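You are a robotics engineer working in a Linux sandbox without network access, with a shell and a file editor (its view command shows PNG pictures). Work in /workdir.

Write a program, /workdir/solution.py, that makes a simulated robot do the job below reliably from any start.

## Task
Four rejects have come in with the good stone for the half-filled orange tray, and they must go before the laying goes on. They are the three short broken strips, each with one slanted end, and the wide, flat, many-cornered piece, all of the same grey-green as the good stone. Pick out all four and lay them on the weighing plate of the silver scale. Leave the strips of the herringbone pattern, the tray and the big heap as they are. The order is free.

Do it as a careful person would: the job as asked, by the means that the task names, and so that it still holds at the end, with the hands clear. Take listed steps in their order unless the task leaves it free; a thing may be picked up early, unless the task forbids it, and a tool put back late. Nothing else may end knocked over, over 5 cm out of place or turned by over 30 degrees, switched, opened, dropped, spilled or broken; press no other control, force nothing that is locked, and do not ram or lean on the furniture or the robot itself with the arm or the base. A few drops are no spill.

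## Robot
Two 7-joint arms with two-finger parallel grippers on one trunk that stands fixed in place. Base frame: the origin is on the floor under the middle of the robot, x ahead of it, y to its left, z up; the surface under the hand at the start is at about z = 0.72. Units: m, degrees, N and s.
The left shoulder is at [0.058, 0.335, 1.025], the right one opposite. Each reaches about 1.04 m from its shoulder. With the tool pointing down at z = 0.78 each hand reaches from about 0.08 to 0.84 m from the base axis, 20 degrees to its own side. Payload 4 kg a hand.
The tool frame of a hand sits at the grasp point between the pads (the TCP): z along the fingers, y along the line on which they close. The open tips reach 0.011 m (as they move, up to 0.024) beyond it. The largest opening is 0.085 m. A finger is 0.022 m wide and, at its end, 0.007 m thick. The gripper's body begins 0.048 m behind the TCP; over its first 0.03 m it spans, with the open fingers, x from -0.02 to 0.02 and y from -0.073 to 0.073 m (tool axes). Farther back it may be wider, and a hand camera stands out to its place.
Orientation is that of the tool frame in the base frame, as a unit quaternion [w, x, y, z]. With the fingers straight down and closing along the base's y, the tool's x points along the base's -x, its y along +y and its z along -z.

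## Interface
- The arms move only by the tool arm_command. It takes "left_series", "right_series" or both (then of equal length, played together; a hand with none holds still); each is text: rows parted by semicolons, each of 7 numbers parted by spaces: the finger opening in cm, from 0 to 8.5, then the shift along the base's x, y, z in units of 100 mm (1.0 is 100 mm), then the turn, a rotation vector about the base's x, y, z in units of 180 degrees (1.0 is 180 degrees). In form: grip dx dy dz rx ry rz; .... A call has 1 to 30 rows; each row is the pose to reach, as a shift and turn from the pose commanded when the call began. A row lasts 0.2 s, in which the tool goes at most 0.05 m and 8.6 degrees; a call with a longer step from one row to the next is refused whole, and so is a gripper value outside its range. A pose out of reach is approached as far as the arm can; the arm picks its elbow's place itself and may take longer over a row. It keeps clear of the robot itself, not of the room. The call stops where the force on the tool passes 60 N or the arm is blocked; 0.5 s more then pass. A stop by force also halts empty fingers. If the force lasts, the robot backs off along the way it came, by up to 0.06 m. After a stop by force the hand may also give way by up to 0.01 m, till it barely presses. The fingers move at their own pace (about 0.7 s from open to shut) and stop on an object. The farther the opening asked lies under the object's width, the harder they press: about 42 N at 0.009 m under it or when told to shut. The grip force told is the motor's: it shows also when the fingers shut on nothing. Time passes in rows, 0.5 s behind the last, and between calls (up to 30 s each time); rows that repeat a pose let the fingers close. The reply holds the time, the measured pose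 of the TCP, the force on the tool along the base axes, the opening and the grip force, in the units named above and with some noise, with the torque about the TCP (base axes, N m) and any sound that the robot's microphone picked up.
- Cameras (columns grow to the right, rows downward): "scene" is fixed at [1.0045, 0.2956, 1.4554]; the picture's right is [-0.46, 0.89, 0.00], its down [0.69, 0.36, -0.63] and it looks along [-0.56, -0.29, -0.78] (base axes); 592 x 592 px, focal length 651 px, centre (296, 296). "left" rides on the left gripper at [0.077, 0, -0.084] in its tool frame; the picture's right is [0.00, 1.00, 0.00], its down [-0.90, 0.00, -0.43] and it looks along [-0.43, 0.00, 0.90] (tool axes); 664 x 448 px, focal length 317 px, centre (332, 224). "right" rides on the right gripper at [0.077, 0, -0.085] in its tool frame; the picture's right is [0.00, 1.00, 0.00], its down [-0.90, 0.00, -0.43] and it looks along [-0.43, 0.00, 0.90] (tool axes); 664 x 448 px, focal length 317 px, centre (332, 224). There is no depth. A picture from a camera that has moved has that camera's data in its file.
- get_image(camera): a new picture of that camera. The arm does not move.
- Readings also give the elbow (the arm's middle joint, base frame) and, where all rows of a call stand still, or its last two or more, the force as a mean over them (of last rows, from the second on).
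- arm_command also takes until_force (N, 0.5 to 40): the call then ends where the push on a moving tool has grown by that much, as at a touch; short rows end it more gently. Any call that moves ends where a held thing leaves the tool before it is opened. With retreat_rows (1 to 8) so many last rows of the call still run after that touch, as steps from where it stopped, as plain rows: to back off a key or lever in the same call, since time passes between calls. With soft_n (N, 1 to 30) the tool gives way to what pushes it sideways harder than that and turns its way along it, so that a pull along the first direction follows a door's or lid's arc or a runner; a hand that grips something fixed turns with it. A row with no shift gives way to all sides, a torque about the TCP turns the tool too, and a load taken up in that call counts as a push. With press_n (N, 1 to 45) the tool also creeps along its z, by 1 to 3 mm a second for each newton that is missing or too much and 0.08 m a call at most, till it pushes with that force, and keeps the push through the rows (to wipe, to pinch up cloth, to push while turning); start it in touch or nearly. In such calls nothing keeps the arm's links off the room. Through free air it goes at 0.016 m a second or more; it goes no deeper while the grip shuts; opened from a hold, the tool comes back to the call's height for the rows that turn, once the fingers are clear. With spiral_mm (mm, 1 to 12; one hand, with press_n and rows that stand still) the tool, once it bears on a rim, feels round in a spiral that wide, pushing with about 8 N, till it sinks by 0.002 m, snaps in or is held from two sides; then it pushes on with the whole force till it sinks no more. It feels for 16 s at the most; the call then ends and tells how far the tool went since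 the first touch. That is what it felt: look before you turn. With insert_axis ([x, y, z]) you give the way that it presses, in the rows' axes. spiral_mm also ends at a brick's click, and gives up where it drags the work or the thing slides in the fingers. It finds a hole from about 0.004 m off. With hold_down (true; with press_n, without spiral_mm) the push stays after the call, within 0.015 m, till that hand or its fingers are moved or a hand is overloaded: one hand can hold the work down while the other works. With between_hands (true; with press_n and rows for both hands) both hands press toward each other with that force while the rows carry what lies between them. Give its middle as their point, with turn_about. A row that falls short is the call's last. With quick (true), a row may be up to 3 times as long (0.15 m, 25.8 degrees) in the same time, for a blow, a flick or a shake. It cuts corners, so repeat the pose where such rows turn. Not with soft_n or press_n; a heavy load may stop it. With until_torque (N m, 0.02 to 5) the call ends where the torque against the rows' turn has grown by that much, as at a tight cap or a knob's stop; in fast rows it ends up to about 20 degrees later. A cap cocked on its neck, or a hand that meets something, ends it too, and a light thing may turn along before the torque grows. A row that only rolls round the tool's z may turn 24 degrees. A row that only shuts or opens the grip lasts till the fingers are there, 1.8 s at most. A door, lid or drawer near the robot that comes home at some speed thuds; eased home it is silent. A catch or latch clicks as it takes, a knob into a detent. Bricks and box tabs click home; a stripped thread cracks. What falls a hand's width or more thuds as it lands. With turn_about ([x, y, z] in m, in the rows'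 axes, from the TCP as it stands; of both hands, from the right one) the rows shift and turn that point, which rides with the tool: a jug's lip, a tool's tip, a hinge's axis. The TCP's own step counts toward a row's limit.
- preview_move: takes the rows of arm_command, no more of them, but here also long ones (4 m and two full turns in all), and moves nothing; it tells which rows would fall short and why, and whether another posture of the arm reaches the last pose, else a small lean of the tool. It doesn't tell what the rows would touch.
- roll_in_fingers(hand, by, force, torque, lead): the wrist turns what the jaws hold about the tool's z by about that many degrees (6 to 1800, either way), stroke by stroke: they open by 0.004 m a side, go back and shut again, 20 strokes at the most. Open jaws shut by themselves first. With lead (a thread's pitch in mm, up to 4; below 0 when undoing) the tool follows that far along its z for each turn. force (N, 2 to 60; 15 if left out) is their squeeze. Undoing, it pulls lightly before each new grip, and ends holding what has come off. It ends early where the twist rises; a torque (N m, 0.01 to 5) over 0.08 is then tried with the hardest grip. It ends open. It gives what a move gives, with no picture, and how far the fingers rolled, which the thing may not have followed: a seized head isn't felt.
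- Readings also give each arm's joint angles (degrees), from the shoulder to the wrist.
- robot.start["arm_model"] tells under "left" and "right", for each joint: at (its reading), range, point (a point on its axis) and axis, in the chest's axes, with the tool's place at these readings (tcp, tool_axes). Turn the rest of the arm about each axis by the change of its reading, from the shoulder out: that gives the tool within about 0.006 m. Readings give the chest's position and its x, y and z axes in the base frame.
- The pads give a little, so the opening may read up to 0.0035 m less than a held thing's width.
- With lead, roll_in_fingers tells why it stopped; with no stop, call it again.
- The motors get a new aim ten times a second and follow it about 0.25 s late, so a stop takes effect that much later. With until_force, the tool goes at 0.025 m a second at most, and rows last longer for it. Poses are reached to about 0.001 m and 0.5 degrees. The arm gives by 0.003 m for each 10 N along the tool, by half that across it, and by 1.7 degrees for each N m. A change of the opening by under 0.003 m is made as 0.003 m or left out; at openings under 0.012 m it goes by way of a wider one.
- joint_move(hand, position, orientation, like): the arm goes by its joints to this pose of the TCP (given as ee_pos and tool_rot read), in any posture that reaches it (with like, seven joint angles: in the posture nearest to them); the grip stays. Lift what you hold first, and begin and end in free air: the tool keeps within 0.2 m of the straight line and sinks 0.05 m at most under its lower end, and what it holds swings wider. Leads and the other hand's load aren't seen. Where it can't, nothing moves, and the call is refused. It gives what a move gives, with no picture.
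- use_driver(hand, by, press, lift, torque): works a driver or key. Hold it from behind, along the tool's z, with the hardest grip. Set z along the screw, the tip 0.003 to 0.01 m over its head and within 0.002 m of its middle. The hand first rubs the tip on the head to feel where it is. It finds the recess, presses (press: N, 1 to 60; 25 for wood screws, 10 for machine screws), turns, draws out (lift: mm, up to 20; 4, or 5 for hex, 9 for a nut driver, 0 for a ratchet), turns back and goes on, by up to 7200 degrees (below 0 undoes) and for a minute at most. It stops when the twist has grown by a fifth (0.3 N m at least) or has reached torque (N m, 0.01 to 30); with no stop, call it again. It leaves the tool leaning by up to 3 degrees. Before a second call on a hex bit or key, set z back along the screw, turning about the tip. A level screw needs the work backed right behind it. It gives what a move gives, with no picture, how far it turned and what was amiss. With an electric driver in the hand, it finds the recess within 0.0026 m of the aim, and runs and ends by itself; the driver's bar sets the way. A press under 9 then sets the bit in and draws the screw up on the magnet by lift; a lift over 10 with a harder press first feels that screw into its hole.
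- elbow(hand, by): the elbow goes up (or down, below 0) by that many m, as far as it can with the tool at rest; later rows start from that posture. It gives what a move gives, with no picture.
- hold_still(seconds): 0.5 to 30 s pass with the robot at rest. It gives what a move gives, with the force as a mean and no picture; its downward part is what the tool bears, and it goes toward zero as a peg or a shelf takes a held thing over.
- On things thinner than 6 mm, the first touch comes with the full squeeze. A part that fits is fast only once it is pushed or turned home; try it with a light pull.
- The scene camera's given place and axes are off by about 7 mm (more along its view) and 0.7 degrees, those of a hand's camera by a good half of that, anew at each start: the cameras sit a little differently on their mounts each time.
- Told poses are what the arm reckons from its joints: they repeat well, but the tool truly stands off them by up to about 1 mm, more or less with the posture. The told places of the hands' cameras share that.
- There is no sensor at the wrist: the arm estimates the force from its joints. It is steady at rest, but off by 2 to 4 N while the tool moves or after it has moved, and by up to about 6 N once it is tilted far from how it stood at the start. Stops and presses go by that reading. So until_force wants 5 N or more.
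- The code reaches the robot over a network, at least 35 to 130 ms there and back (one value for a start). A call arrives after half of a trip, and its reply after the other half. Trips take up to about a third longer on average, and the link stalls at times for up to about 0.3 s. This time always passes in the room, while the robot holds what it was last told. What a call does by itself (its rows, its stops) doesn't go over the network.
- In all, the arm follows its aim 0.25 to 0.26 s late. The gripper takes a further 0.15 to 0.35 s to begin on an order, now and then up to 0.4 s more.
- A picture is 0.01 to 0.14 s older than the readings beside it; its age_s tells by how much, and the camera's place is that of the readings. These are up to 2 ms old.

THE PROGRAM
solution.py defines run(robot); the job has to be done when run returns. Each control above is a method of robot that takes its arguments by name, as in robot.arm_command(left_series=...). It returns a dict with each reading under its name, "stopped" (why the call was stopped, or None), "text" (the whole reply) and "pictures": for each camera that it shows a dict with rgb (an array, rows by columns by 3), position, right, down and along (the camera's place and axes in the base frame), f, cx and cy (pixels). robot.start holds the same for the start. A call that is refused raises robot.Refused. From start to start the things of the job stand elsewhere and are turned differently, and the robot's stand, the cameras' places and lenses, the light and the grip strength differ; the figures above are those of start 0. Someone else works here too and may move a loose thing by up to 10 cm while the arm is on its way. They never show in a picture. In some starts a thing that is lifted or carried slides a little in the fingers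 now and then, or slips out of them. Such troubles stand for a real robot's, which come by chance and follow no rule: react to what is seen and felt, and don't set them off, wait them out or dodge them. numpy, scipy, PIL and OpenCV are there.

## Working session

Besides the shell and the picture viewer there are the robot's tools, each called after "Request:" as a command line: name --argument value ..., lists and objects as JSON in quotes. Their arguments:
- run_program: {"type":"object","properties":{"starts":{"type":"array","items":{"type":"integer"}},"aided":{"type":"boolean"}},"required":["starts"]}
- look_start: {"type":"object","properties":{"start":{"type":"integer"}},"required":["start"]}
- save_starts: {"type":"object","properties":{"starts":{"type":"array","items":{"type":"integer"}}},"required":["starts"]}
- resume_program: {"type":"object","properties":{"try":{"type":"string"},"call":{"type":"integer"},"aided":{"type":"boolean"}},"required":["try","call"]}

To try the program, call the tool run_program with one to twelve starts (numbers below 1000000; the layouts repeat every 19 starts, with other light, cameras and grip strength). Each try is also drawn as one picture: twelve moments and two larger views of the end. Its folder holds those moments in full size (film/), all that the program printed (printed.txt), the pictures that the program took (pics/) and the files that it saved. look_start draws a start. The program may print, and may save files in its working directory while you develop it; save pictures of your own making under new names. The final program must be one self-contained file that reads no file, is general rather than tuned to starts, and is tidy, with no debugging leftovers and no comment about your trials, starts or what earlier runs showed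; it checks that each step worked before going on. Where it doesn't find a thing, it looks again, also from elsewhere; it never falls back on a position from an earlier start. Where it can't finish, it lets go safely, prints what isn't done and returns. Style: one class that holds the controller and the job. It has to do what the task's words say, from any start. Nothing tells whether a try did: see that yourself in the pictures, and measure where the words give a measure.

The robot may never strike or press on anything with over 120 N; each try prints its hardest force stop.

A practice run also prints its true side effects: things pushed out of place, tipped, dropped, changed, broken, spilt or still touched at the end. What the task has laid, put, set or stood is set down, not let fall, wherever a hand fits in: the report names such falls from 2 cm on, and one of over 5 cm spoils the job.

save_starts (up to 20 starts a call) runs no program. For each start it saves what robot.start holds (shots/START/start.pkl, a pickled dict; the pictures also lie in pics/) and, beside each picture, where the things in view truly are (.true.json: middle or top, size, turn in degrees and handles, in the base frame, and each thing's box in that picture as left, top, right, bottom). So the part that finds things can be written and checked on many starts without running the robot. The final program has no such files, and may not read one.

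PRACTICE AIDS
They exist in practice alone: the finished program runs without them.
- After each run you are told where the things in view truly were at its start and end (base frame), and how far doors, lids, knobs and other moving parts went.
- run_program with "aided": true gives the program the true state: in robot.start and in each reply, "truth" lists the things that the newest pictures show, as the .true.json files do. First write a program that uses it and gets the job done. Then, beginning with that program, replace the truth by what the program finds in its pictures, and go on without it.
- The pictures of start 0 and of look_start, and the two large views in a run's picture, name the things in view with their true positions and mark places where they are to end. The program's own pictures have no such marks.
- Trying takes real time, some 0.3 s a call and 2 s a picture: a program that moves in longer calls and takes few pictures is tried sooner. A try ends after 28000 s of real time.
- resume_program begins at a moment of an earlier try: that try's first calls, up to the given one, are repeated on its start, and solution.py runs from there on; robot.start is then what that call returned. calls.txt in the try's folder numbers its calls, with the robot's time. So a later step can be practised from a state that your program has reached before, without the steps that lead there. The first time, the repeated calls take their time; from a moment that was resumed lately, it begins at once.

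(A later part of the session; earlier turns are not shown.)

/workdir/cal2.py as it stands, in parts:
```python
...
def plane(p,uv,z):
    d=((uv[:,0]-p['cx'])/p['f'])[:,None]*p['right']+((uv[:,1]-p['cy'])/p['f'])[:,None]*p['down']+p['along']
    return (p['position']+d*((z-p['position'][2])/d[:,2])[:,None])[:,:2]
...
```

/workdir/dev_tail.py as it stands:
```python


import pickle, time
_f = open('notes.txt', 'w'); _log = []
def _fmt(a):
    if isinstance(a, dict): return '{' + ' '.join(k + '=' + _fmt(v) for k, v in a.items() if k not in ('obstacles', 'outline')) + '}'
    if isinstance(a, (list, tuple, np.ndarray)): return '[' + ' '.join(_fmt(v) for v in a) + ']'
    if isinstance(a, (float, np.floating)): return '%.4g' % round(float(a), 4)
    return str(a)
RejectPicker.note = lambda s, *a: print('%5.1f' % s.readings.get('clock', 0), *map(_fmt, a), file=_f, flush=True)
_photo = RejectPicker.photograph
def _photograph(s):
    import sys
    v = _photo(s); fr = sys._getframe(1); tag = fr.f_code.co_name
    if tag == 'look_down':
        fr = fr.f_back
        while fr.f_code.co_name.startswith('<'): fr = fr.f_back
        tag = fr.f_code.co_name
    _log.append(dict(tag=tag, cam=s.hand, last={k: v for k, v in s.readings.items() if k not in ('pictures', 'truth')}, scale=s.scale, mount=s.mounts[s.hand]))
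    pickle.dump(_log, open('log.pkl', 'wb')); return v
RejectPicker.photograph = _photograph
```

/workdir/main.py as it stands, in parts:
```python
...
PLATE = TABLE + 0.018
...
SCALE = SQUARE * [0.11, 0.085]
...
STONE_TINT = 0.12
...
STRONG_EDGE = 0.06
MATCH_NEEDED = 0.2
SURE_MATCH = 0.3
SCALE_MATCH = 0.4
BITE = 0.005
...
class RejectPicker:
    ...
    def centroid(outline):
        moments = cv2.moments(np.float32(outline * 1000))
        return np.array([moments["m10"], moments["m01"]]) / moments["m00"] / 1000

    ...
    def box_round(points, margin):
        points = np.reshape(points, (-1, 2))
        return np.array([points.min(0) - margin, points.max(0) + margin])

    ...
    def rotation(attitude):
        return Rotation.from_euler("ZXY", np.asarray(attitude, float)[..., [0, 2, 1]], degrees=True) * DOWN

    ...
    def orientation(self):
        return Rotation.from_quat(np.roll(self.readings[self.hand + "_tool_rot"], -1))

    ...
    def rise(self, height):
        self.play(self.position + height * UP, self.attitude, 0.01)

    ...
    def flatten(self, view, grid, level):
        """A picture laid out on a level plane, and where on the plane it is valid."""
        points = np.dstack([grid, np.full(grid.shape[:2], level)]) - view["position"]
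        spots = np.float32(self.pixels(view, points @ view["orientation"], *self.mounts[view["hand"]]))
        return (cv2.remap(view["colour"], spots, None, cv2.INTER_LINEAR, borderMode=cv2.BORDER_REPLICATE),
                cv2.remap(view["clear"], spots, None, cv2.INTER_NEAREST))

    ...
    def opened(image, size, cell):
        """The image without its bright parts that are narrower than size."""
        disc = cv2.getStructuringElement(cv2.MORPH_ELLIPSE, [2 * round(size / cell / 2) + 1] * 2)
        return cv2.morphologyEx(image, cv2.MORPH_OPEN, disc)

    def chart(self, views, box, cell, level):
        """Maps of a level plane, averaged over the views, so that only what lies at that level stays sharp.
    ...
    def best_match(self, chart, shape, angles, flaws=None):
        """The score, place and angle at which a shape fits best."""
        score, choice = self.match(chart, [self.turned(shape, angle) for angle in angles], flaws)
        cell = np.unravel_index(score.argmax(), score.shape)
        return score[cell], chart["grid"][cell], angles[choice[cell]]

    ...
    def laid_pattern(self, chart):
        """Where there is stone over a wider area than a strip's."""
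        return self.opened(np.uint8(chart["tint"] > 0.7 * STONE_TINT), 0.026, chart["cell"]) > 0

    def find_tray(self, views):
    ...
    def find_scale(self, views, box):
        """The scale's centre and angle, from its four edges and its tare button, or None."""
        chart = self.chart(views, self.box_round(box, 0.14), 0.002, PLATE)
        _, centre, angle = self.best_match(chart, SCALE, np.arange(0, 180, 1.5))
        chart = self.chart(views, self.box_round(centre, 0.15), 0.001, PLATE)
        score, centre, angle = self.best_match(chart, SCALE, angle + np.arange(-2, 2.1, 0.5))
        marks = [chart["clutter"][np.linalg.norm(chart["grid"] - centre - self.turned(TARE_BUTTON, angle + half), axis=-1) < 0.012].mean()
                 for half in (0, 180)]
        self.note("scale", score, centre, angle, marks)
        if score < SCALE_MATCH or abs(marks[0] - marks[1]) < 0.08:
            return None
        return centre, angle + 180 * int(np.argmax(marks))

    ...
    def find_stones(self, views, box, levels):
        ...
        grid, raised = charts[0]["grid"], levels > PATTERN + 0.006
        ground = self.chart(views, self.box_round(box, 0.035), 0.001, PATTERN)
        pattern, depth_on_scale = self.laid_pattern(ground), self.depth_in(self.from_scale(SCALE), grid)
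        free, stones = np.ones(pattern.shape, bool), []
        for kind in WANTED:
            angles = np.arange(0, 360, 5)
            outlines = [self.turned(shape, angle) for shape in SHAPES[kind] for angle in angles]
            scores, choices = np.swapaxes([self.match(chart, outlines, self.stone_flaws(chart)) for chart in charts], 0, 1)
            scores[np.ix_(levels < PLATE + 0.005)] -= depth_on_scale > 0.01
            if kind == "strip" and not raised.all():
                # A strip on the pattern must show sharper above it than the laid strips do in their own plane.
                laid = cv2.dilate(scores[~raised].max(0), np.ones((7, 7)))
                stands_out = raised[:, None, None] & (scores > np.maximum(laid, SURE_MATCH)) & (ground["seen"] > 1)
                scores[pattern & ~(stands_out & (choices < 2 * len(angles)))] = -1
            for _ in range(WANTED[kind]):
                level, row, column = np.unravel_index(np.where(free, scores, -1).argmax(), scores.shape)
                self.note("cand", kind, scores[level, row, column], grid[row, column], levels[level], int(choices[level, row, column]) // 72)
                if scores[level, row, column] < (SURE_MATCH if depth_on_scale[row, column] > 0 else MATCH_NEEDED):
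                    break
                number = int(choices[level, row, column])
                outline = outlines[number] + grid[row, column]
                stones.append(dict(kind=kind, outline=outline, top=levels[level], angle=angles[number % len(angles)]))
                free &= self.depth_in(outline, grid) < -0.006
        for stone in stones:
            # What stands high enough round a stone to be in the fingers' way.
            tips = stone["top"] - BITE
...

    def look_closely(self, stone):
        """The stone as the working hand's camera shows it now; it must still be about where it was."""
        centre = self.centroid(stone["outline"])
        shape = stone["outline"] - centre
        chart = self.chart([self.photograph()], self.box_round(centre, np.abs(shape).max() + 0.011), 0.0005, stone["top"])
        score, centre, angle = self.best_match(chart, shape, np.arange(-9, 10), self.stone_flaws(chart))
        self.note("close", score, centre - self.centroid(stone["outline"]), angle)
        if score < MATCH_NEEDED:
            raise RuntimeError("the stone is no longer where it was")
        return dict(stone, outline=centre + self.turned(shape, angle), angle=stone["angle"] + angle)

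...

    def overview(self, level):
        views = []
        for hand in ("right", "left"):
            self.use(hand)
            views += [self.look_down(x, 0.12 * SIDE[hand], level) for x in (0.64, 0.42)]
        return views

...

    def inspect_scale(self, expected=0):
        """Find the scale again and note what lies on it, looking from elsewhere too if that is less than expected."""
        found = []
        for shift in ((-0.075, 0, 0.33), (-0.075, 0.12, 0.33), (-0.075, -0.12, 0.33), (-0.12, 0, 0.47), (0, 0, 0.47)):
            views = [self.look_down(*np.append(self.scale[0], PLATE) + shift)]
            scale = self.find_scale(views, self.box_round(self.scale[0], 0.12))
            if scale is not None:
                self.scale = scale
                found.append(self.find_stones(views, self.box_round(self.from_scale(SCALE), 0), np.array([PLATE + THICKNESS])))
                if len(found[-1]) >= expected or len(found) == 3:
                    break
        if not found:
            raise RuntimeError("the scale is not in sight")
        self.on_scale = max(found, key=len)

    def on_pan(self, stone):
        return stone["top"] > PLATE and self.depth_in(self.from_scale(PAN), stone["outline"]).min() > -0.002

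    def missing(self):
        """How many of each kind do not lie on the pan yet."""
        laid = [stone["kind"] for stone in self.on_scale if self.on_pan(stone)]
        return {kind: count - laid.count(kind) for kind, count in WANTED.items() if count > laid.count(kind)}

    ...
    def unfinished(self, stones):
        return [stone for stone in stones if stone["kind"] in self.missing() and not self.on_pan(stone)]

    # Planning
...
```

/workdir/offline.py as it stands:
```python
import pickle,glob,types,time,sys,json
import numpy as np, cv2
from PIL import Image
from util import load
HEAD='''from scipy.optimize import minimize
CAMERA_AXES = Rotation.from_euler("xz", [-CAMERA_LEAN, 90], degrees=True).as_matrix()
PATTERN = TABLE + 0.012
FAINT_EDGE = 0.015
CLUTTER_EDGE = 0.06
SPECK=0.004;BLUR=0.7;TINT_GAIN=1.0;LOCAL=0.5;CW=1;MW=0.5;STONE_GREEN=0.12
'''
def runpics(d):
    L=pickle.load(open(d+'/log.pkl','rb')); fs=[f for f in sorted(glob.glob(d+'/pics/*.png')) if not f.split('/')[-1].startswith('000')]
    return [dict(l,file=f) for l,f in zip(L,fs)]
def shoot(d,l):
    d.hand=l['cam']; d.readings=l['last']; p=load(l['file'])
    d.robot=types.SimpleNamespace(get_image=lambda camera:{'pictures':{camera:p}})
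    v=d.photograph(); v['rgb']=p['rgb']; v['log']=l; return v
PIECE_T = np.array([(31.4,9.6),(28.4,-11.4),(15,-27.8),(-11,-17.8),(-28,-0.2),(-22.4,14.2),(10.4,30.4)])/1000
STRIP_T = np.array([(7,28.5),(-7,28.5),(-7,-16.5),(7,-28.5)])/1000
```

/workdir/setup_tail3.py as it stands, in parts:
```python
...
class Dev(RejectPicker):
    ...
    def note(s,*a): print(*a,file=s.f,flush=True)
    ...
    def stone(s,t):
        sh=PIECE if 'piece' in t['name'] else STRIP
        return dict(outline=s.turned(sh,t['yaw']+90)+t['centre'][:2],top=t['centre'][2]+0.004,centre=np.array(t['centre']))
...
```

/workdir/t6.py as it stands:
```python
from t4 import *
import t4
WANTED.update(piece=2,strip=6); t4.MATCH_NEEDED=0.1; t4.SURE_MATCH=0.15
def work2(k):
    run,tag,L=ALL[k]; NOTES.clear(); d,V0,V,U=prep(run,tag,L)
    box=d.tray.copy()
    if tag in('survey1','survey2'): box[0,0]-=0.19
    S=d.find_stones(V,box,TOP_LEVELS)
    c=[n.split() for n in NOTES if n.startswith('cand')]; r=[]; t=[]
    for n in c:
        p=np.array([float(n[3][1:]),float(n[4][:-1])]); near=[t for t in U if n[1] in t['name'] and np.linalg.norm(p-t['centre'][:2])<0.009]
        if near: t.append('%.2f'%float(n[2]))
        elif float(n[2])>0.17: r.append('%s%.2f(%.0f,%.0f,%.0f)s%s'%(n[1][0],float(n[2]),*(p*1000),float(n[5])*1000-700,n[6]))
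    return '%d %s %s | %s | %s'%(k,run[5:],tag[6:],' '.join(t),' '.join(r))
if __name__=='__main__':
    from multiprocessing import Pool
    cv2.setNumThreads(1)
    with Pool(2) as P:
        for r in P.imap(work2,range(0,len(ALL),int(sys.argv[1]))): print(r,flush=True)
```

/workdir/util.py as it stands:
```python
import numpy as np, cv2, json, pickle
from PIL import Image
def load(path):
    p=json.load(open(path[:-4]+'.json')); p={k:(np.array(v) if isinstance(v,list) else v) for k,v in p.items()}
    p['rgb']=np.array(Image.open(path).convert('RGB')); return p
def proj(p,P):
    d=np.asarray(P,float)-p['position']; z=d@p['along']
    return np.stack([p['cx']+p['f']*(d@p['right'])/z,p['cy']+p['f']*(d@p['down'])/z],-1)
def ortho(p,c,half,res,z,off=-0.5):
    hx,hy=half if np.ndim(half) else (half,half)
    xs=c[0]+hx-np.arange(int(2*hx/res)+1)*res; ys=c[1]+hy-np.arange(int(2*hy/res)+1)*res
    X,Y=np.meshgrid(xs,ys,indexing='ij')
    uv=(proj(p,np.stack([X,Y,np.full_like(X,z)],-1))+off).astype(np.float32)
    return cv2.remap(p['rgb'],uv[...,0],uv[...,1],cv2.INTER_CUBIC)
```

View /workdir/view/a.png

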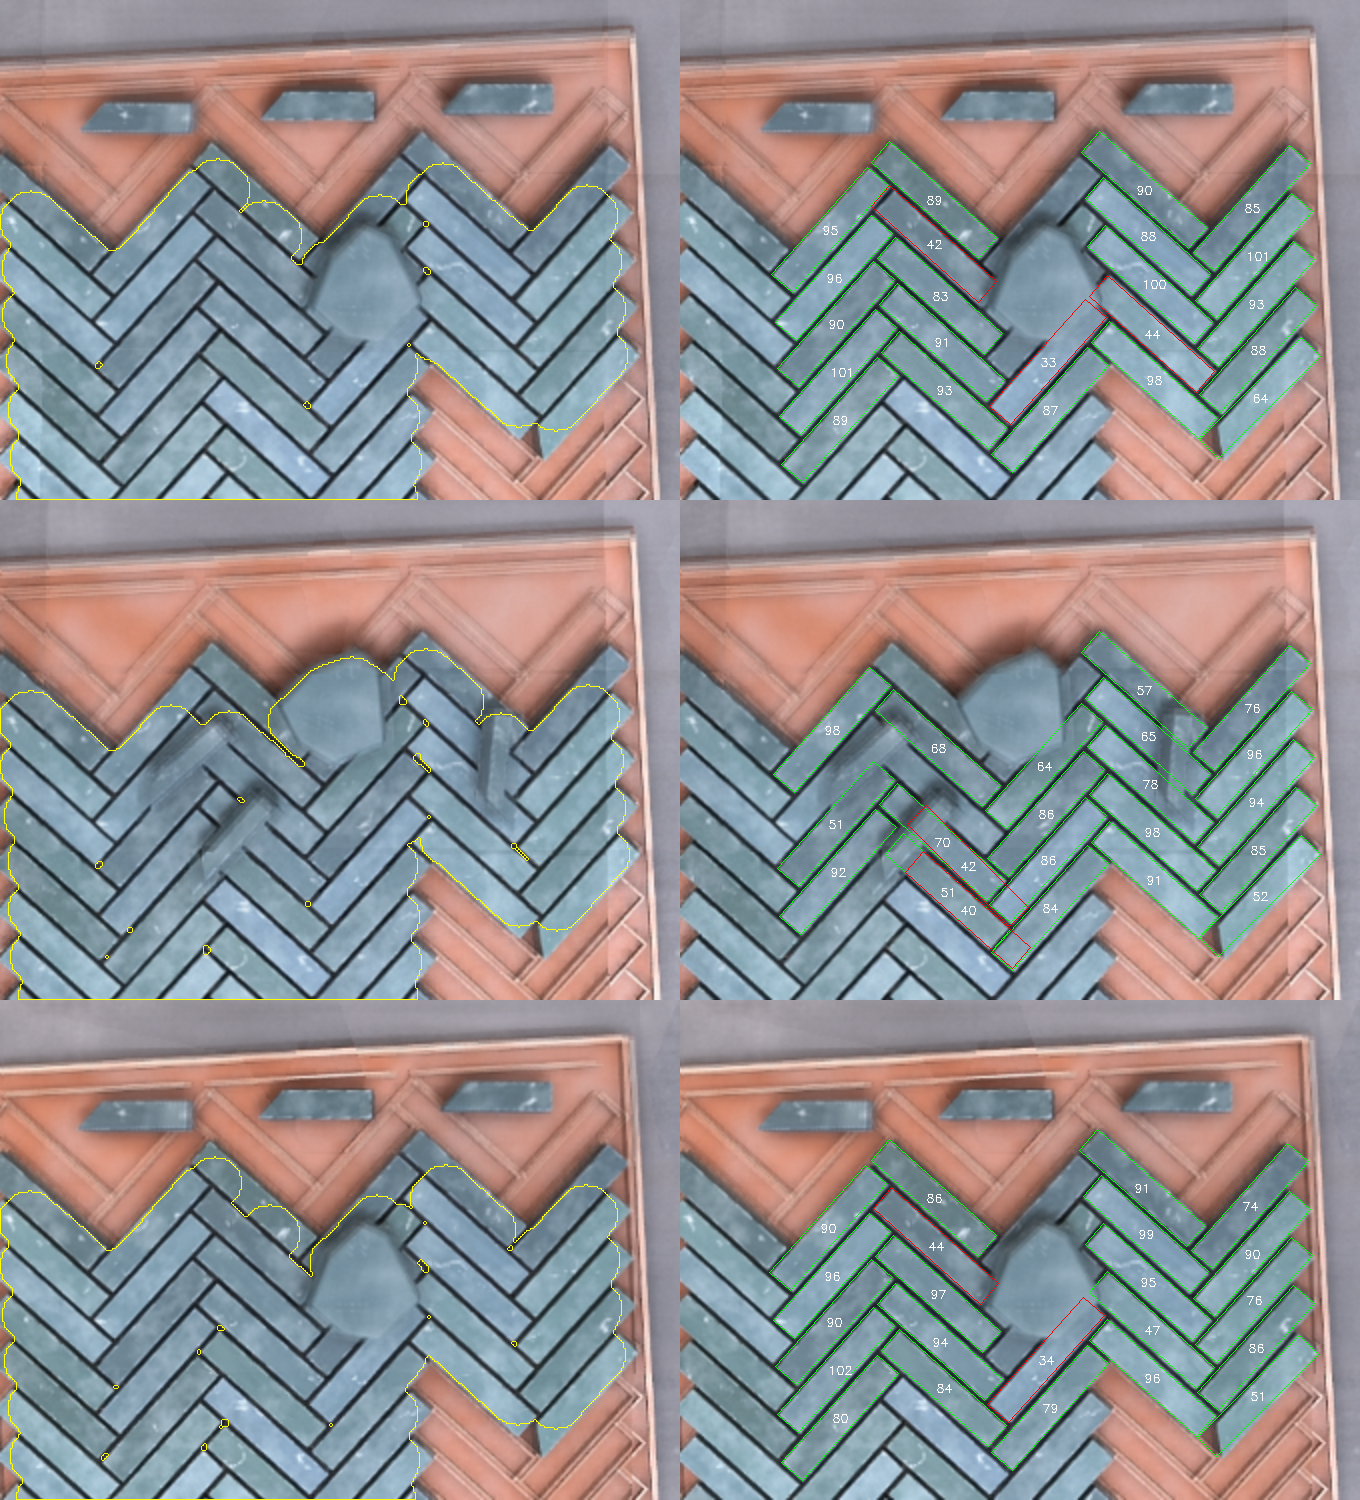

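```bash
cd /workdir && export OMP_NUM_THREADS=1 && python - <<'EOF'
s=open('main.py').read()
s=s.replace('''        return self.opened(np.uint8(chart["tint"] > 0.7 * STONE_TINT), 0.026, chart["cell"]) > 0
''','''        stone = cv2.morphologyEx(np.uint8(chart["tint"] > 0.7 * STONE_TINT), cv2.MORPH_CLOSE, np.ones((5, 5)))
        return self.opened(stone, 0.026, chart["cell"]) > 0
''')
s=s.replace('SURE_MATCH = 0.3\n','SURE_MATCH = 0.33\n')
s=s.replace('''            scores[np.ix_(levels < PLATE + 0.005)] -= depth_on_scale > 0.01
            if kind == "strip" and not raised.all():
                # A strip on the pattern must show sharper above it than the laid strips do in their own plane.
                laid = cv2.dilate(scores[~raised].max(0), np.ones((7, 7)))
                stands_out = raised[:, None, None] & (scores > np.maximum(laid, SURE_MATCH)) & (ground["seen"] > 1)
                scores[pattern & ~(stands_out & (choices < 2 * len(angles)))] = -1
''','''            scores[np.ix_(levels < PLATE + 0.005)] -= depth_on_scale > 0.01
            scores[(depth_on_scale > 0) & (scores < SURE_MATCH)] = -1
            if kind == "strip" and not raised.all():
                # A strip on the pattern must lie flat and show sharper above it than the laid strips do in their plane.
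                laid = cv2.dilate(scores[~raised].max(0), np.ones((7, 7)))
                stands_out = raised[:, None, None] & (scores > laid) & (choices < 2 * len(angles)) & (ground["seen"] > 1)
                scores[pattern & ~stands_out] = -1
                scores[(cv2.dilate(np.uint8(pattern), np.ones((21, 21))) > 0) & (scores < SURE_MATCH)] = -1
''')
s=s.replace('(SURE_MATCH if depth_on_scale[row, column] > 0 else MATCH_NEEDED)','MATCH_NEEDED')
s=s.replace('''        _, centre, angle = self.best_match(chart, SCALE, np.arange(0, 180, 1.5))
''','''        score, centre, angle = self.best_match(chart, SCALE, np.arange(0, 180, 1.5))
''').replace('''        score, centre, angle = self.best_match(chart, SCALE, angle + np''','''        _, centre, angle = self.best_match(chart, SCALE, angle + np''').replace('self.note("scale", score, centre','self.note("scale", score, _, centre')
s=s.replace('''        return [stone for stone in stones if stone["kind"] in self.missing() and not self.on_pan(stone)]
''','''        """Those of the stones that are still to be moved, the nearest to the scale first."""
        stones = [stone for stone in stones if stone["kind"] in self.missing() and not self.on_pan(stone)]
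        return sorted(stones, key=lambda stone: np.linalg.norm(self.centroid(stone["outline"]) - self.scale[0]))
''')
open('main.py','w').write(s)
EOF
cat > drop_tail.py <<'EOF'

_rng = np.random.default_rng(); _carry = RejectPicker.carry; _drops = [0]; _n = [0]
def _dropping(s, position, attitude, step):
    far = np.linalg.norm((position - s.position)[:2]) > 0.06
    if far and _drops[0] < 4:
        _n[0] += 1
        if _n[0] % 2 == 1:
            _drops[0] += 1; u = _rng.uniform(0, 0.8); p0, a0 = s.position, s.attitude
            g = s.gap; rows = []
            n = max(2, int(np.linalg.norm(position - p0) * u / 0.025) + 1, int(np.abs(attitude - a0).sum() * u / 7) + 1)
            for k in range(1, n + 1):
                t = s.rotation(a0 + u * k / n * (attitude - a0)) * s.orientation.inv()
                rows.append([0 if k < n else min(8.5, 100 * g + 2.5), *(10 * (position - p0) * u * k / n), *(t.as_rotvec() / np.pi)])
            rows += [rows[-1]] * 3
            s.readings = s.robot.arm_command(**{s.hand + '_series': '; '.join(' '.join('%.5f' % v for v in r) for r in rows[:30])})
            s.rise(0.002)
            s.note('DROP', u, s.position)
            raise RuntimeError('test drop at %s' % np.round(s.position, 3))
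    return _carry(s, position, attitude, step)
RejectPicker.carry = _dropping
EOF
cat main.py dev_tail.py drop_tail.py > solution.py; sed -i 's/t4.SURE_MATCH=0.15/t4.SURE_MATCH=0.25/' t6.py; python t6.py 2
```

```text
0 004_start1  | 0.60 0.82 0.68 0.60 | 
2 004_start14  | 0.53 0.76 0.71 0.68 | 
4 004_start4  | 0.55 0.76 0.67 0.59 | 
6 004_start9  | 0.49 0.71 0.69 0.67 | 
8 007_start10 1 | 0.74 0.66 0.64 | s0.30(533,-14,52)s3 s0.29(504,-27,52)s0
10 007_start13 0 | 0.56 0.77 0.63 0.61 | 
12 007_start13 2 | 0.40 0.80 0.65 | s0.29(501,-30,52)s0
14 007_start3 1 | 0.81 0.73 0.69 0.64 | p0.26(610,-106,46)s0
16 007_start5 0 | 0.54 0.75 0.71 0.62 | 
18 007_start5 2 | 0.69 0.69 0.61 0.52 | 
20 008_start14 1 | 0.87 0.72 0.68 0.58 | 
22 008_start6 0 | 0.59 0.79 0.69 0.68 | 
24 008_start6 2 | 0.82 0.61 0.29 | 
26 008_start8 1 | 0.74 0.82 0.70 0.69 | s0.27(854,142,52)s0
28 009_start12 0 | 0.52 0.70 0.62 0.60 | 
30 009_start12 2 | 0.75 0.66 0.51 0.38 | 
32 009_start15 1 | 0.72 0.52 0.48 0.43 | s0.26(854,142,52)s0
34 009_start16 0 | 0.52 0.77 0.70 0.64 | s0.26(853,143,52)s0
36 009_start16 2 | 0.64 0.53 0.40 0.38 | s0.26(916,-111,46)s1
```

Request:
run_program --starts '[3,4,5,6]'

```text
start 3: the program ran to its end; ended at 473 s after 225 calls; force stops 0; side effects: broken stone strip was let fall 4 cm into its place; picture: runs/012_start3/film.png
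truly, at the start (base frame, m): broken stone strip middle [0.728, 0.158, 0.729], turned -90.0 degrees; bench scale pan top [0.548, -0.05, 0.738], turned -90.0 degrees; broken stone strip middle [0.732, 0.068, 0.728], turned -90.0 degrees; broken stone strip middle [0.738, -0.023, 0.729], turned -90.0 degrees; broken stone piece middle [0.818, 0.092, 0.736], turned -90.0 degrees; bench scale tare button middle [0.444, -0.105, 0.739], slid to -0.0 (shut 0.0, open 0.002); laid stone strip middle [0.783, 0.195, 0.728], turned -42.0 degrees; bench scale middle [0.53, -0.05, 0.729], turned -90.0 degrees; laid stone strip middle [0.807, 0.197, 0.728], turned -42.0 degrees; laid stone strip middle [0.774, 0.142, 0.728], turned 48.0 degrees; laid stone strip middle [0.831, 0.198, 0.728], turned -42.0 degrees; laid stone strip middle [0.798, 0.143, 0.728], turned 48.0 degrees; laid stone strip middle [0.855, 0.199, 0.728], turned -42.0 degrees; laid stone strip middle [0.822, 0.145, 0.728], turned 48.0 degrees; laid stone strip middle [0.789, 0.09, 0.728], turned -42.0 degrees; chipped stone strip middle [0.878, 0.2, 0.728], turned -42.0 degrees
truly, at the end (base frame, m): broken stone strip middle [0.728, 0.158, 0.729], turned -90.0 degrees; bench scale pan top [0.548, -0.05, 0.738], turned -90.0 degrees; broken stone strip middle [0.653, 0.0, 0.724], turned -90.0 degrees; broken stone strip middle [0.515, -0.086, 0.742], turned -90.0 degrees; broken stone piece middle [0.818, 0.092, 0.736], turned -90.0 degrees; bench scale tare button middle [0.444, -0.105, 0.739], slid to -0.0 (shut 0.0, open 0.002); bench scale middle [0.53, -0.05, 0.729], turned -90.0 degrees; laid stone strip middle [0.783, 0.195, 0.728], turned -42.0 degrees
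truly, parts that move: bench scale tare button slides from 0 (shut) to 2 (open) mm: -0 at the start, -0 to -0 on the way, -0 at the end
Looking again for the strip: test drop at [ 0.677 -0.036  0.789]
Looking again for the strip: test drop at [0.651 0.002 0.787]
Looking again for the strip: there is no stone under the fingers
Looking again for the strip: there is no stone under the fingers
Looking again for the strip: there is no stone under the fingers
Looking again for the strip: there is no stone under the fingers
Looking again for the strip: there is no stone under the fingers
Looking again for the strip: there is no stone under the fingers
Looking again for the strip: there is no stone under the fingers
Looking again for the strip: there is no stone under the fingers
Looking again for the strip: there is no stone under the fingers
Looking again for the strip: there is no stone under the fingers
Looking again for the strip: there is no stone under the fingers
Looking again for the strip: there is no stone under the fingers
Looking again for the strip: there is no stone under the fingers
Not done; not on the plate: 1 piece, 2 strip

start 4: the program ran to its end; ended at 440 s after 228 calls; force stops 0; side effects: none; picture: runs/012_start4/film.png
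truly, at the start (base frame, m): broken stone strip middle [0.778, 0.158, 0.729], turned -90.0 degrees; bench scale pan top [0.598, -0.05, 0.738], turned -90.0 degrees; broken stone strip middle [0.782, 0.067, 0.728], turned -90.0 degrees; broken stone strip middle [0.788, -0.023, 0.729], turned -90.0 degrees; broken stone piece middle [0.868, 0.091, 0.736], turned -90.0 degrees; bench scale tare button middle [0.494, -0.105, 0.739], slid to -0.0 (shut 0.0, open 0.002); bench scale middle [0.58, -0.05, 0.729], turned -90.0 degrees; laid stone strip middle [0.833, 0.195, 0.728], turned -42.0 degrees; laid stone strip middle [0.824, 0.142, 0.728], turned 48.0 degrees; laid stone strip middle [0.857, 0.197, 0.728], turned -42.0 degrees; laid stone strip middle [0.848, 0.143, 0.728], turned 48.0 degrees; laid stone strip middle [0.881, 0.198, 0.728], turned -42.0 degrees; laid stone strip middle [0.872, 0.145, 0.728], turned 48.0 degrees; laid stone strip middle [0.839, 0.09, 0.728], turned -42.0 degrees; laid stone strip middle [0.835, -0.068, 0.728], turned 48.0 degrees; laid stone strip middle [0.905, 0.199, 0.728], turned -42.0 degrees
truly, at the end (base frame, m): broken stone strip middle [0.631, -0.087, 0.742], turned -90.0 degrees; bench scale pan top [0.598, -0.05, 0.738], turned -90.0 degrees; broken stone strip middle [0.598, -0.088, 0.742], turned -91.0 degrees; broken stone strip middle [0.561, -0.093, 0.742], turned -92.0 degrees; broken stone piece middle [0.597, -0.018, 0.742], turned -89.0 degrees; bench scale tare button middle [0.494, -0.105, 0.739], slid to -0.0 (shut 0.0, open 0.002); bench scale middle [0.58, -0.05, 0.729], turned -90.0 degrees
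truly, parts that move: bench scale tare button slides from 0 (shut) to 2 (open) mm: -0 at the start, -0 to -0 on the way, -0 at the end
Looking again for the strip: test drop at [ 0.775 -0.026  0.79 ]
Looking again for the strip: test drop at [0.739 0.033 0.79 ]
Looking again for the strip: test drop at [0.682 0.001 0.788]
Looking again for the piece: test drop at [0.668 0.014 0.787]
All four rejects lie on the weighing plate.

start 5: the program ran to its end; ended at 535 s after 301 calls; force stops 0; side effects: none; picture: runs/012_start5/film.png
truly, at the start (base frame, m): broken stone strip middle [0.728, 0.108, 0.729], turned -90.0 degrees; bench scale pan top [0.548, -0.1, 0.738], turned -90.0 degrees; broken stone strip middle [0.732, 0.018, 0.728], turned -90.0 degrees; broken stone strip middle [0.738, -0.073, 0.729], turned -90.0 degrees; broken stone piece middle [0.818, 0.042, 0.736], turned -90.0 degrees; laid stone strip middle [0.783, 0.145, 0.728], turned -42.0 degrees; laid stone strip middle [0.774, 0.092, 0.728], turned 48.0 degrees; laid stone strip middle [0.807, 0.147, 0.728], turned -42.0 degrees; laid stone strip middle [0.798, 0.093, 0.728], turned 48.0 degrees; laid stone strip middle [0.831, 0.148, 0.728], turned -42.0 degrees; laid stone strip middle [0.822, 0.095, 0.728], turned 48.0 degrees; bench scale tare button middle [0.444, -0.155, 0.739], slid to -0.0 (shut 0.0, open 0.002); laid stone strip middle [0.789, 0.04, 0.728], turned -42.0 degrees; laid stone strip middle [0.855, 0.149, 0.728], turned -42.0 degrees; laid stone strip middle [0.813, 0.042, 0.728], turned -42.0 degrees; laid stone strip middle [0.846, 0.096, 0.728], turned 48.0 degrees
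truly, at the end (base frame, m): broken stone strip middle [0.583, -0.133, 0.745], turned -90.0 degrees; bench scale pan top [0.548, -0.1, 0.738], turned -90.0 degrees; broken stone strip middle [0.551, -0.139, 0.742], turned -90.0 degrees; broken stone strip middle [0.518, -0.142, 0.745], turned -90.0 degrees; broken stone piece middle [0.55, -0.068, 0.742], turned -89.0 degrees; bench scale tare button middle [0.444, -0.155, 0.739], slid to -0.0 (shut 0.0, open 0.002); bench scale middle [0.53, -0.1, 0.729], turned -90.0 degrees
truly, parts that move: bench scale tare button slides from 0 (shut) to 2 (open) mm: -0 at the start, -0 to -0 on the way, -0 at the end
Looking again for the strip: test drop at [ 0.698 -0.081  0.787]
Looking again for the strip: the stone is no longer where it was
Looking again for the strip: the stone is no longer where it was
Looking again for the strip: test drop at [ 0.709 -0.001  0.789]
Looking again for the strip: test drop at [ 0.641 -0.037  0.787]
Looking again for the piece: test drop at [0.753 0.014 0.786]
All four rejects lie on the weighing plate.

start 6: the program ran to its end; ended at 395 s after 210 calls; force stops 0; side effects: broken stone strip was let fall 3 cm into its place; picture: runs/012_start6/film.png
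truly, at the start (base frame, m): broken stone strip middle [0.728, 0.158, 0.729], turned -90.0 degrees; bench scale pan top [0.548, -0.05, 0.738], turned -90.0 degrees; broken stone strip middle [0.732, 0.067, 0.728], turned -90.0 degrees; broken stone strip middle [0.738, -0.023, 0.729], turned -90.0 degrees; broken stone piece middle [0.818, 0.091, 0.736], turned -90.0 degrees; bench scale tare button middle [0.444, -0.105, 0.739], slid to -0.0 (shut 0.0, open 0.002); bench scale middle [0.53, -0.05, 0.729], turned -90.0 degrees; laid stone strip middle [0.783, 0.195, 0.728], turned -42.0 degrees; laid stone strip middle [0.774, 0.142, 0.728], turned 48.0 degrees; laid stone strip middle [0.807, 0.197, 0.728], turned -42.0 degrees; laid stone strip middle [0.798, 0.143, 0.728], turned 48.0 degrees; laid stone strip middle [0.831, 0.198, 0.728], turned -42.0 degrees; laid stone strip middle [0.789, 0.09, 0.728], turned -42.0 degrees; laid stone strip middle [0.822, 0.145, 0.728], turned 48.0 degrees; laid stone strip middle [0.785, -0.068, 0.728], turned 48.0 degrees; laid stone strip middle [0.813, 0.092, 0.728], turned -42.0 degrees
truly, at the end (base frame, m): broken stone strip middle [0.728, 0.158, 0.729], turned -90.0 degrees; bench scale pan top [0.548, -0.05, 0.738], turned -90.0 degrees; broken stone strip middle [0.732, 0.067, 0.728], turned -90.0 degrees; broken stone strip middle [0.653, -0.052, 0.727], turned -87.0 degrees; broken stone piece middle [0.818, 0.091, 0.736], turned -90.0 degrees; bench scale tare button middle [0.444, -0.105, 0.739], slid to -0.0 (shut 0.0, open 0.002); bench scale middle [0.53, -0.05, 0.729], turned -90.0 degrees; laid stone strip middle [0.783, 0.195, 0.728], turned -42.0 degrees
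truly, parts that move: bench scale tare button slides from 0 (shut) to 2 (open) mm: -0 at the start, -0 to -0 on the way, -0 at the end
Looking again for the strip: test drop at [ 0.641 -0.046  0.789]
Looking again for the strip: the stone is no longer where it was
Looking again for the strip: the stone is no longer where it was
Looking again for the strip: the stone is no longer where it was
Looking again for the strip: there is no stone under the fingers
Looking again for the strip: the stone is no longer where it was
Looking again for the strip: the stone is no longer where it was
Looking again for the strip: the stone is no longer where it was
Looking again for the strip: the stone is no longer where it was
Looking again for the strip: the stone is no longer where it was
Looking again for the strip: the stone is no longer where it was
Looking again for the strip: the stone is no longer where it was
Looking again for the strip: the stone is no longer where it was
Looking again for the strip: the stone is no longer where it was
Looking again for the strip: there is no stone under the fingers
Looking again for the strip: there is no stone under the fingers
Not done; not on the plate: 1 piece, 3 strip
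```

```bash
cd /workdir && for s in 3 6 5; do awk '/DROP/{c++} c>='$([ $s = 3 ] && echo 2 || echo 1) runs/012_start$s/notes.txt | head -42 | cut -c1-140; echo; done
```

```text
198.3 DROP 0.4405 [0.6512 0.0021 0.787]
204.1 scale 1.073 0.7979 [0.532 -0.05] 0.5 [0.597 0.0003]
204.1 cand piece -0.2777 [0.6423 0.001] 0.746 1
204.1 cand strip 0.6738 [0.5163 -0.085] 0.746 1
204.1 cand strip 0.5368 [0.6453 -0.004] 0.746 1
204.1 cand strip -0.2313 [0.4493 -0.136] 0.746 0
208.9 close 0.4362 [0.0068 -0.0047] -1
208.9 grasp strip {cost=0.041 hand=left attitude=[94 0 0] direction=4 point=[0.6518 -0.0058] width=0.014}
218.3 top 0.7372 0.746
223.8 scale 0.9354 0.7162 [0.531 -0.049] 0 [0.6009 0.0003]
223.8 cand piece -0.2794 [0.641 -0.002] 0.746 0
223.8 cand strip 0.7167 [0.516 -0.085] 0.746 1
223.8 cand strip 0.5184 [0.645 -0.004] 0.746 1
223.8 cand strip -0.2798 [0.624 -0.135] 0.746 0
228.7 close 0.3906 [0.0073 -0.0047] -1
228.7 grasp strip {cost=0.401 hand=left attitude=[94 0 0] direction=4 point=[0.6525 -0.0118] width=0.014}
238.4 top 0.737 0.746
244.2 scale 1.023 0.793 [0.532 -0.05] -0.5 [0.5963 0.0002]
244.2 cand piece -0.3257 [0.6433 -0.007] 0.746 1
244.2 cand strip 0.7022 [0.5143 -0.085] 0.746 1
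244.2 cand strip 0.5036 [0.6443 -0.003] 0.746 1
244.2 cand strip -0.2497 [0.4473 -0.135] 0.746 0
249.0 close 0.3552 [0.0073 -0.0097] -7
249.0 grasp strip {cost=0.687 hand=left attitude=[88 0 0] direction=178 point=[0.6511 -0.0177] width=0.014}
258.3 top 0.7365 0.746
264.1 scale 1.062 0.8583 [0.532 -0.05] 0 [0.6117 0.0003]
264.1 cand piece -0.273 [0.642 -0.003] 0.746 0
264.1 cand strip 0.6831 [0.516 -0.085] 0.746 1
264.1 cand strip 0.5412 [0.645 -0.004] 0.746 1
264.1 cand strip -0.2769 [0.625 -0.136] 0.746 0
268.9 close 0.381 [0.0068 -0.0042] -1
268.9 grasp strip {cost=0.401 hand=left attitude=[94 0 0] direction=4 point=[0.6512 0.0007] width=0.014}
278.2 top 0.7368 0.746
283.8 scale 1.044 0.7389 [0.532 -0.049] 0 [0.5889 0.0003]
283.8 cand piece -0.2754 [0.642 0.002] 0.746 1
283.8 cand strip 0.6545 [0.515 -0.085] 0.746 1
283.8 cand strip 0.5264 [0.645 -0.003] 0.746 1
283.8 cand strip -0.289 [0.466 -0.135] 0.746 0
288.6 close 0.3836 [0.0073 -0.0052] -1
288.6 grasp strip {cost=1.731 hand=left attitude=[94 0 0] direction=4 point=[0.6512 0.0077] width=0.014}
297.8 top 0.7372 0.746
303.4 scale 1.051 0.8316 [0.532 -0.05] -0.5 [0.6008 0.0003]

 98.8 DROP 0.4368 [0.6408 -0.0458 0.7894]
104.3 scale 1.051 0.7314 [0.529 -0.05] 0 [0.5668 0.0003]
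104.3 cand piece -0.341 [0.588 -0.136] 0.746 0
104.3 cand strip 0.1398 [0.644 -0.044] 0.746 2
130.0 cand piece 0.6633 [0.8198 0.0912] 0.74 0
130.0 cand strip 0.7286 [0.7328 0.0682] 0.732 1
130.0 cand strip 0.2325 [0.6518 -0.0448] 0.736 2
130.0 cand strip -0.3298 [0.5588 -0.1358] 0.752 0
139.8 close 0.0916 [0.0015 -0.002] 2
144.3 scale 1.12 0.7901 [0.531 -0.049] 0 [0.5994 0.0005]
144.3 cand piece -0.3551 [0.641 -0.052] 0.746 1
144.3 cand strip 0.2122 [0.646 -0.045] 0.746 2
144.3 cand strip -0.2502 [0.641 -0.074] 0.746 2
149.5 close 0.0698 [-0.0105 -0.008] 1
155.6 scale 1.09 0.7308 [0.531 -0.05] 0.5 [0.5705 0.0003]
155.6 cand piece -0.3769 [0.5883 -0.136] 0.746 0
155.6 cand strip 0.2411 [0.6463 -0.046] 0.746 2
155.6 cand strip -0.189 [0.6413 -0.079] 0.746 3
160.7 close 0.0381 [0.006 -0.0075] 5
166.8 scale 1.113 0.8975 [0.531 -0.05] 0 [0.5533 0.0004]
166.8 cand piece -0.3632 [0.589 -0.137] 0.746 0
166.8 cand strip 0.1685 [0.646 -0.046] 0.746 2
169.3 scale 0.8203 0.7451 [0.531 -0.049] 0 [0.5952 0.001]
169.3 cand piece -0.3449 [0.455 -0.135] 0.746 1
169.3 cand strip 0.118 [0.646 -0.04] 0.746 2
172.3 scale 0.7891 0.737 [0.531 -0.05] 0 [0.5578 0.0327]
172.3 cand piece -0.3355 [0.516 0.035] 0.746 0
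172.3 cand strip 0.2497 [0.646 -0.058] 0.746 3
172.3 cand strip -0.2435 [0.602 0.036] 0.746 0
177.6 close 0.4855 [0.0053 -0.0017] 7
177.6 grasp strip {cost=0.043 hand=left attitude=[92 0 0] direction=2 point=[0.6513 -0.0597] width=0.008}
187.8 top 0.7365 0.746
193.7 scale 1.115 0.8892 [0.531 -0.05] 0 [0.5817 0.0004]
193.7 cand piece -0.3582 [0.587 -0.137] 0.746 0
193.7 cand strip 0.0738 [0.646 -0.053] 0.746 0
196.0 scale 0.8456 0.7554 [0.531 -0.049] 0 [0.6066 0.001]
196.0 cand piece -0.36 [0.453 -0.136] 0.746 0
196.0 cand strip 0.2267 [0.646 -0.044] 0.746 2
196.0 cand strip -0.2516 [0.448 -0.135] 0.746 0
201.0 close 0.0813 [-0.0103 -0.0038] -4
206.8 scale 1.12 0.8602 [0.531 -0.05] 0 [0.5937 0.0003]
206.8 cand piece -0.3682 [0.641 -0.052] 0.746 1

 97.4 DROP 0.183 [0.6983 -0.0812 0.7871]
103.3 scale 1.079 0.7385 [0.53 -0.099] 0.5 [0.5574 0.0003]
103.3 cand piece -0.3399 [0.6083 -0.185] 0.746 0
103.3 cand strip -0.2592 [0.4653 -0.185] 0.746 0
128.4 cand piece 0.4391 [0.8203 0.0418] 0.74 0
128.4 cand strip 0.645 [0.7343 0.0198] 0.728 1
128.4 cand strip 0.2578 [0.6903 -0.0852] 0.736 2
128.4 cand strip -0.3293 [0.6293 -0.1832] 0.752 0
139.2 close 0.183 [-0.0011 0.0009] 0
144.5 scale 1.1 0.8281 [0.533 -0.1] -0.5 [0.5937 0.0009]
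144.5 cand piece -0.3229 [0.6093 -0.186] 0.746 0
144.5 cand strip -0.2386 [0.4663 -0.185] 0.746 0
157.2 cand piece -0.0094 [0.8116 0.0368] 0.746 0
157.2 cand strip 0.6188 [0.7326 0.0178] 0.732 1
157.2 cand strip 0.2236 [0.6906 -0.0842] 0.736 2
157.2 cand strip -0.3287 [0.5926 -0.1862] 0.746 0
165.9 close 0.1972 [-0.0011 -0.0001] 0
171.2 scale 1.097 0.9134 [0.533 -0.099] 0 [0.6081 0.0007]
171.2 cand piece -0.3516 [0.611 -0.186] 0.746 0
171.2 cand strip -0.2837 [0.468 -0.185] 0.746 0
184.7 cand piece -0.0172 [0.8129 0.0378] 0.746 0
184.7 cand strip 0.6258 [0.7329 0.0188] 0.732 1
184.7 cand strip 0.2375 [0.6899 -0.0842] 0.736 2
184.7 cand strip -0.3212 [0.6259 -0.1842] 0.752 0
194.5 close 0.2327 [-0.0006 -0.0006] 0
194.5 grasp strip {cost=0.1224 hand=left attitude=[115 8 0] direction=25 point=[0.6893 -0.0848] width=0.008}
203.9 top 0.7338 0.736
209.1 down [0.0002 -0.0004 -0.0002]
210.1 shut [0.0003 -0.0004 0] 0.008
214.4 in place 114 0.9386
225.8 scale 1.13 0.9066 [0.533 -0.1] -0.5 [0.5947 0.0007]
225.8 cand piece -0.3519 [0.5993 -0.187] 0.746 0
225.8 cand strip 0.4933 [0.5223 -0.14] 0.746 3
225.8 cand strip -0.2786 [0.4663 -0.185] 0.746 0
230.9 close 0.833 [-0.0014 -0.0014] 0
230.9 grasp strip {cost=0.1474 hand=left attitude=[90 8 0] direction=0 point=[0.7315 0.0203] width=0.014}
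240.9 top 0.7315 0.732
246.1 down [-0.0003 -0.0009 0.0002]
247.1 shut [0.0002 -0.0006 0.0006] 0.0144
252.2 DROP 0.1263 [0.7086 -0.0008 0.7886]
257.9 scale 1.096 0.9545 [0.533 -0.1] 0 [0.6237 0.0006]
257.9 cand piece -0.3208 [0.602 -0.187] 0.746 0
```

```bash
cd /workdir && python - <<'EOF'
from offline import *
fs=[]
for s,k in ((3,1),(6,0),(5,0)):
    L=runpics(f'runs/012_start{s}')
    tags=[l['tag'] for l in L]
    starts=[i for i in range(13,len(L)) if tags[i]=='survey' and tags[i-1]=='inspect_scale']
    print(s,starts,''.join(t[0] for t in tags))
    i=starts[k]; j=tags.index('look_closely',i)
    fs+=[L[i-1]['file'],L[(i+j)//2]['file'],L[j]['file']]
import os; os.system('python mont.py view/a.png 3 '+' '.join(fs))
EOF
```

```text
3 [19] oooossssssssssssilissssssssltililililililililililililililiTraceback (most recent call last):
  File "<stdin>", line 8, in <module>
IndexError: list index out of range
```

View /workdir/view/a.png

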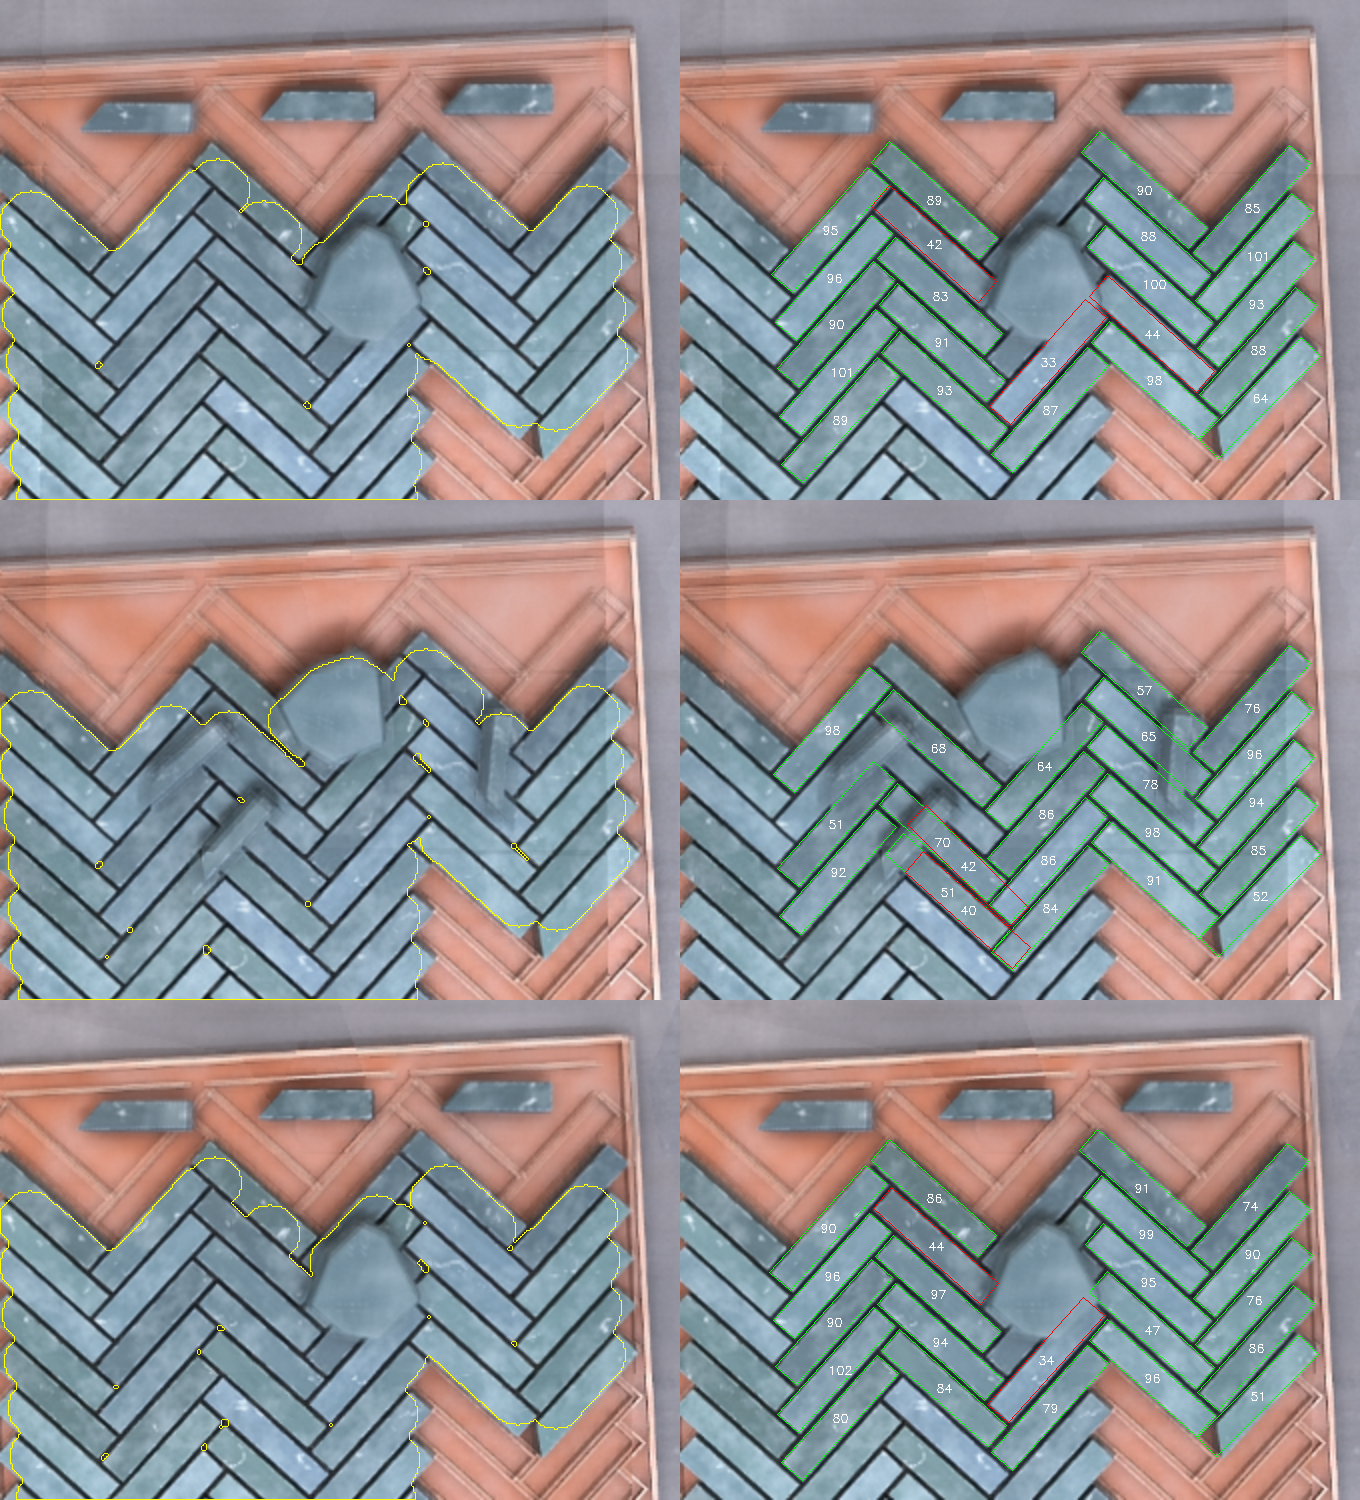

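```bash
cd /workdir && export OMP_NUM_THREADS=1 && cat > replay.py <<'EOF'
from offline import *
exec(open('main.py').read()); src=open('dev_tail.py').read(); exec(src[src.index('def _fmt'):src.index('RejectPicker.note')])
NOTES=[]
RejectPicker.note=lambda s,*a: NOTES.append(' '.join(map(_fmt,a)))
def runpics2(d):
    L=pickle.load(open(d+'/log.pkl','rb')); fs=[f for f in sorted(glob.glob(d+'/pics/*.png')) if not f.split('/')[-1].startswith('000')]
    return [dict(l,file=f) for l,f in zip(L,fs)]
def groups(run):
    L=runpics2(run); d=RejectPicker(types.SimpleNamespace(start={})); G=[]
    for l in L:
        if G and G[-1][0]==l['tag'] and l['tag'] in('survey','overview'): G[-1][1].append(l)
        else: G.append((l['tag'],[l]))
    for l in G[0][1]: shoot(d,l)
    for l in L: d.mounts[l['cam']]=l['mount']
    return d,G
def views(d,g):
    d.scale=g[1][0]['scale']; return [shoot(d,l) for l in g[1]]
def ortho(d,V,grid,z):
    ims=[];ws=[]
    for v in V:
        a,b=d.flatten(v,grid,z); ims.append(a*b[...,None]); ws.append(b)
    return np.uint8(np.clip(np.exp(np.sum(ims,0)/np.maximum(np.sum(ws,0),1)[...,None])-20,0,255))[...,::-1]
def panel(d,V,p,z,size=300,half=0.05,outline=None,cell=0.001):
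    c=d.chart(V,d.box_round(np.array(p),half),cell,z); row=[]
    for im in (ortho(d,V,c['grid'],z),np.abs(c['edge']),c['clutter'],c['tint']/0.3+0.3):
        if im.ndim==2: im=cv2.cvtColor(np.uint8(np.clip(im,0,1)*255),cv2.COLOR_GRAY2BGR)
        im=cv2.resize(im,(size,size),interpolation=cv2.INTER_NEAREST)
        if outline is not None and not row: cv2.polylines(im,[np.int32(((outline-c['grid'][0,0])/cell+0.5)[:,::-1]*size/len(c['grid']))],True,(0,0,255),1)
        row.append(im)
    return np.hstack(row)
EOF
cat > t5.py <<'EOF'
from replay import *
rows=[]
for run,p in (('runs/012_start6',(0.653,-0.052)),('runs/012_start5',(0.69,-0.085))):
    d,G=groups(run); print([(g[0][:4],len(g[1])) for g in G][:14])
    k=[i for i,g in enumerate(G) if g[0]=='survey'][1]
    rows.append(panel(d,views(d,G[k]),p,0.734)); rows.append(panel(d,views(d,G[k+1]),p,0.734,cell=0.0005))
cv2.imwrite('view/a.png',np.vstack(rows))
EOF
python t5.py
```

```text
[('over', 4), ('surv', 12), ('insp', 1), ('look', 1), ('insp', 1), ('surv', 8), ('look', 1), ('insp', 1), ('look', 1), ('insp', 1), ('look', 1), ('insp', 1), ('insp', 1), ('insp', 1)]
[('over', 4), ('surv', 12), ('insp', 1), ('look', 1), ('insp', 1), ('surv', 8), ('look', 1), ('insp', 1), ('surv', 8), ('look', 1), ('insp', 1), ('surv', 8), ('look', 1), ('tran', 1)]
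```

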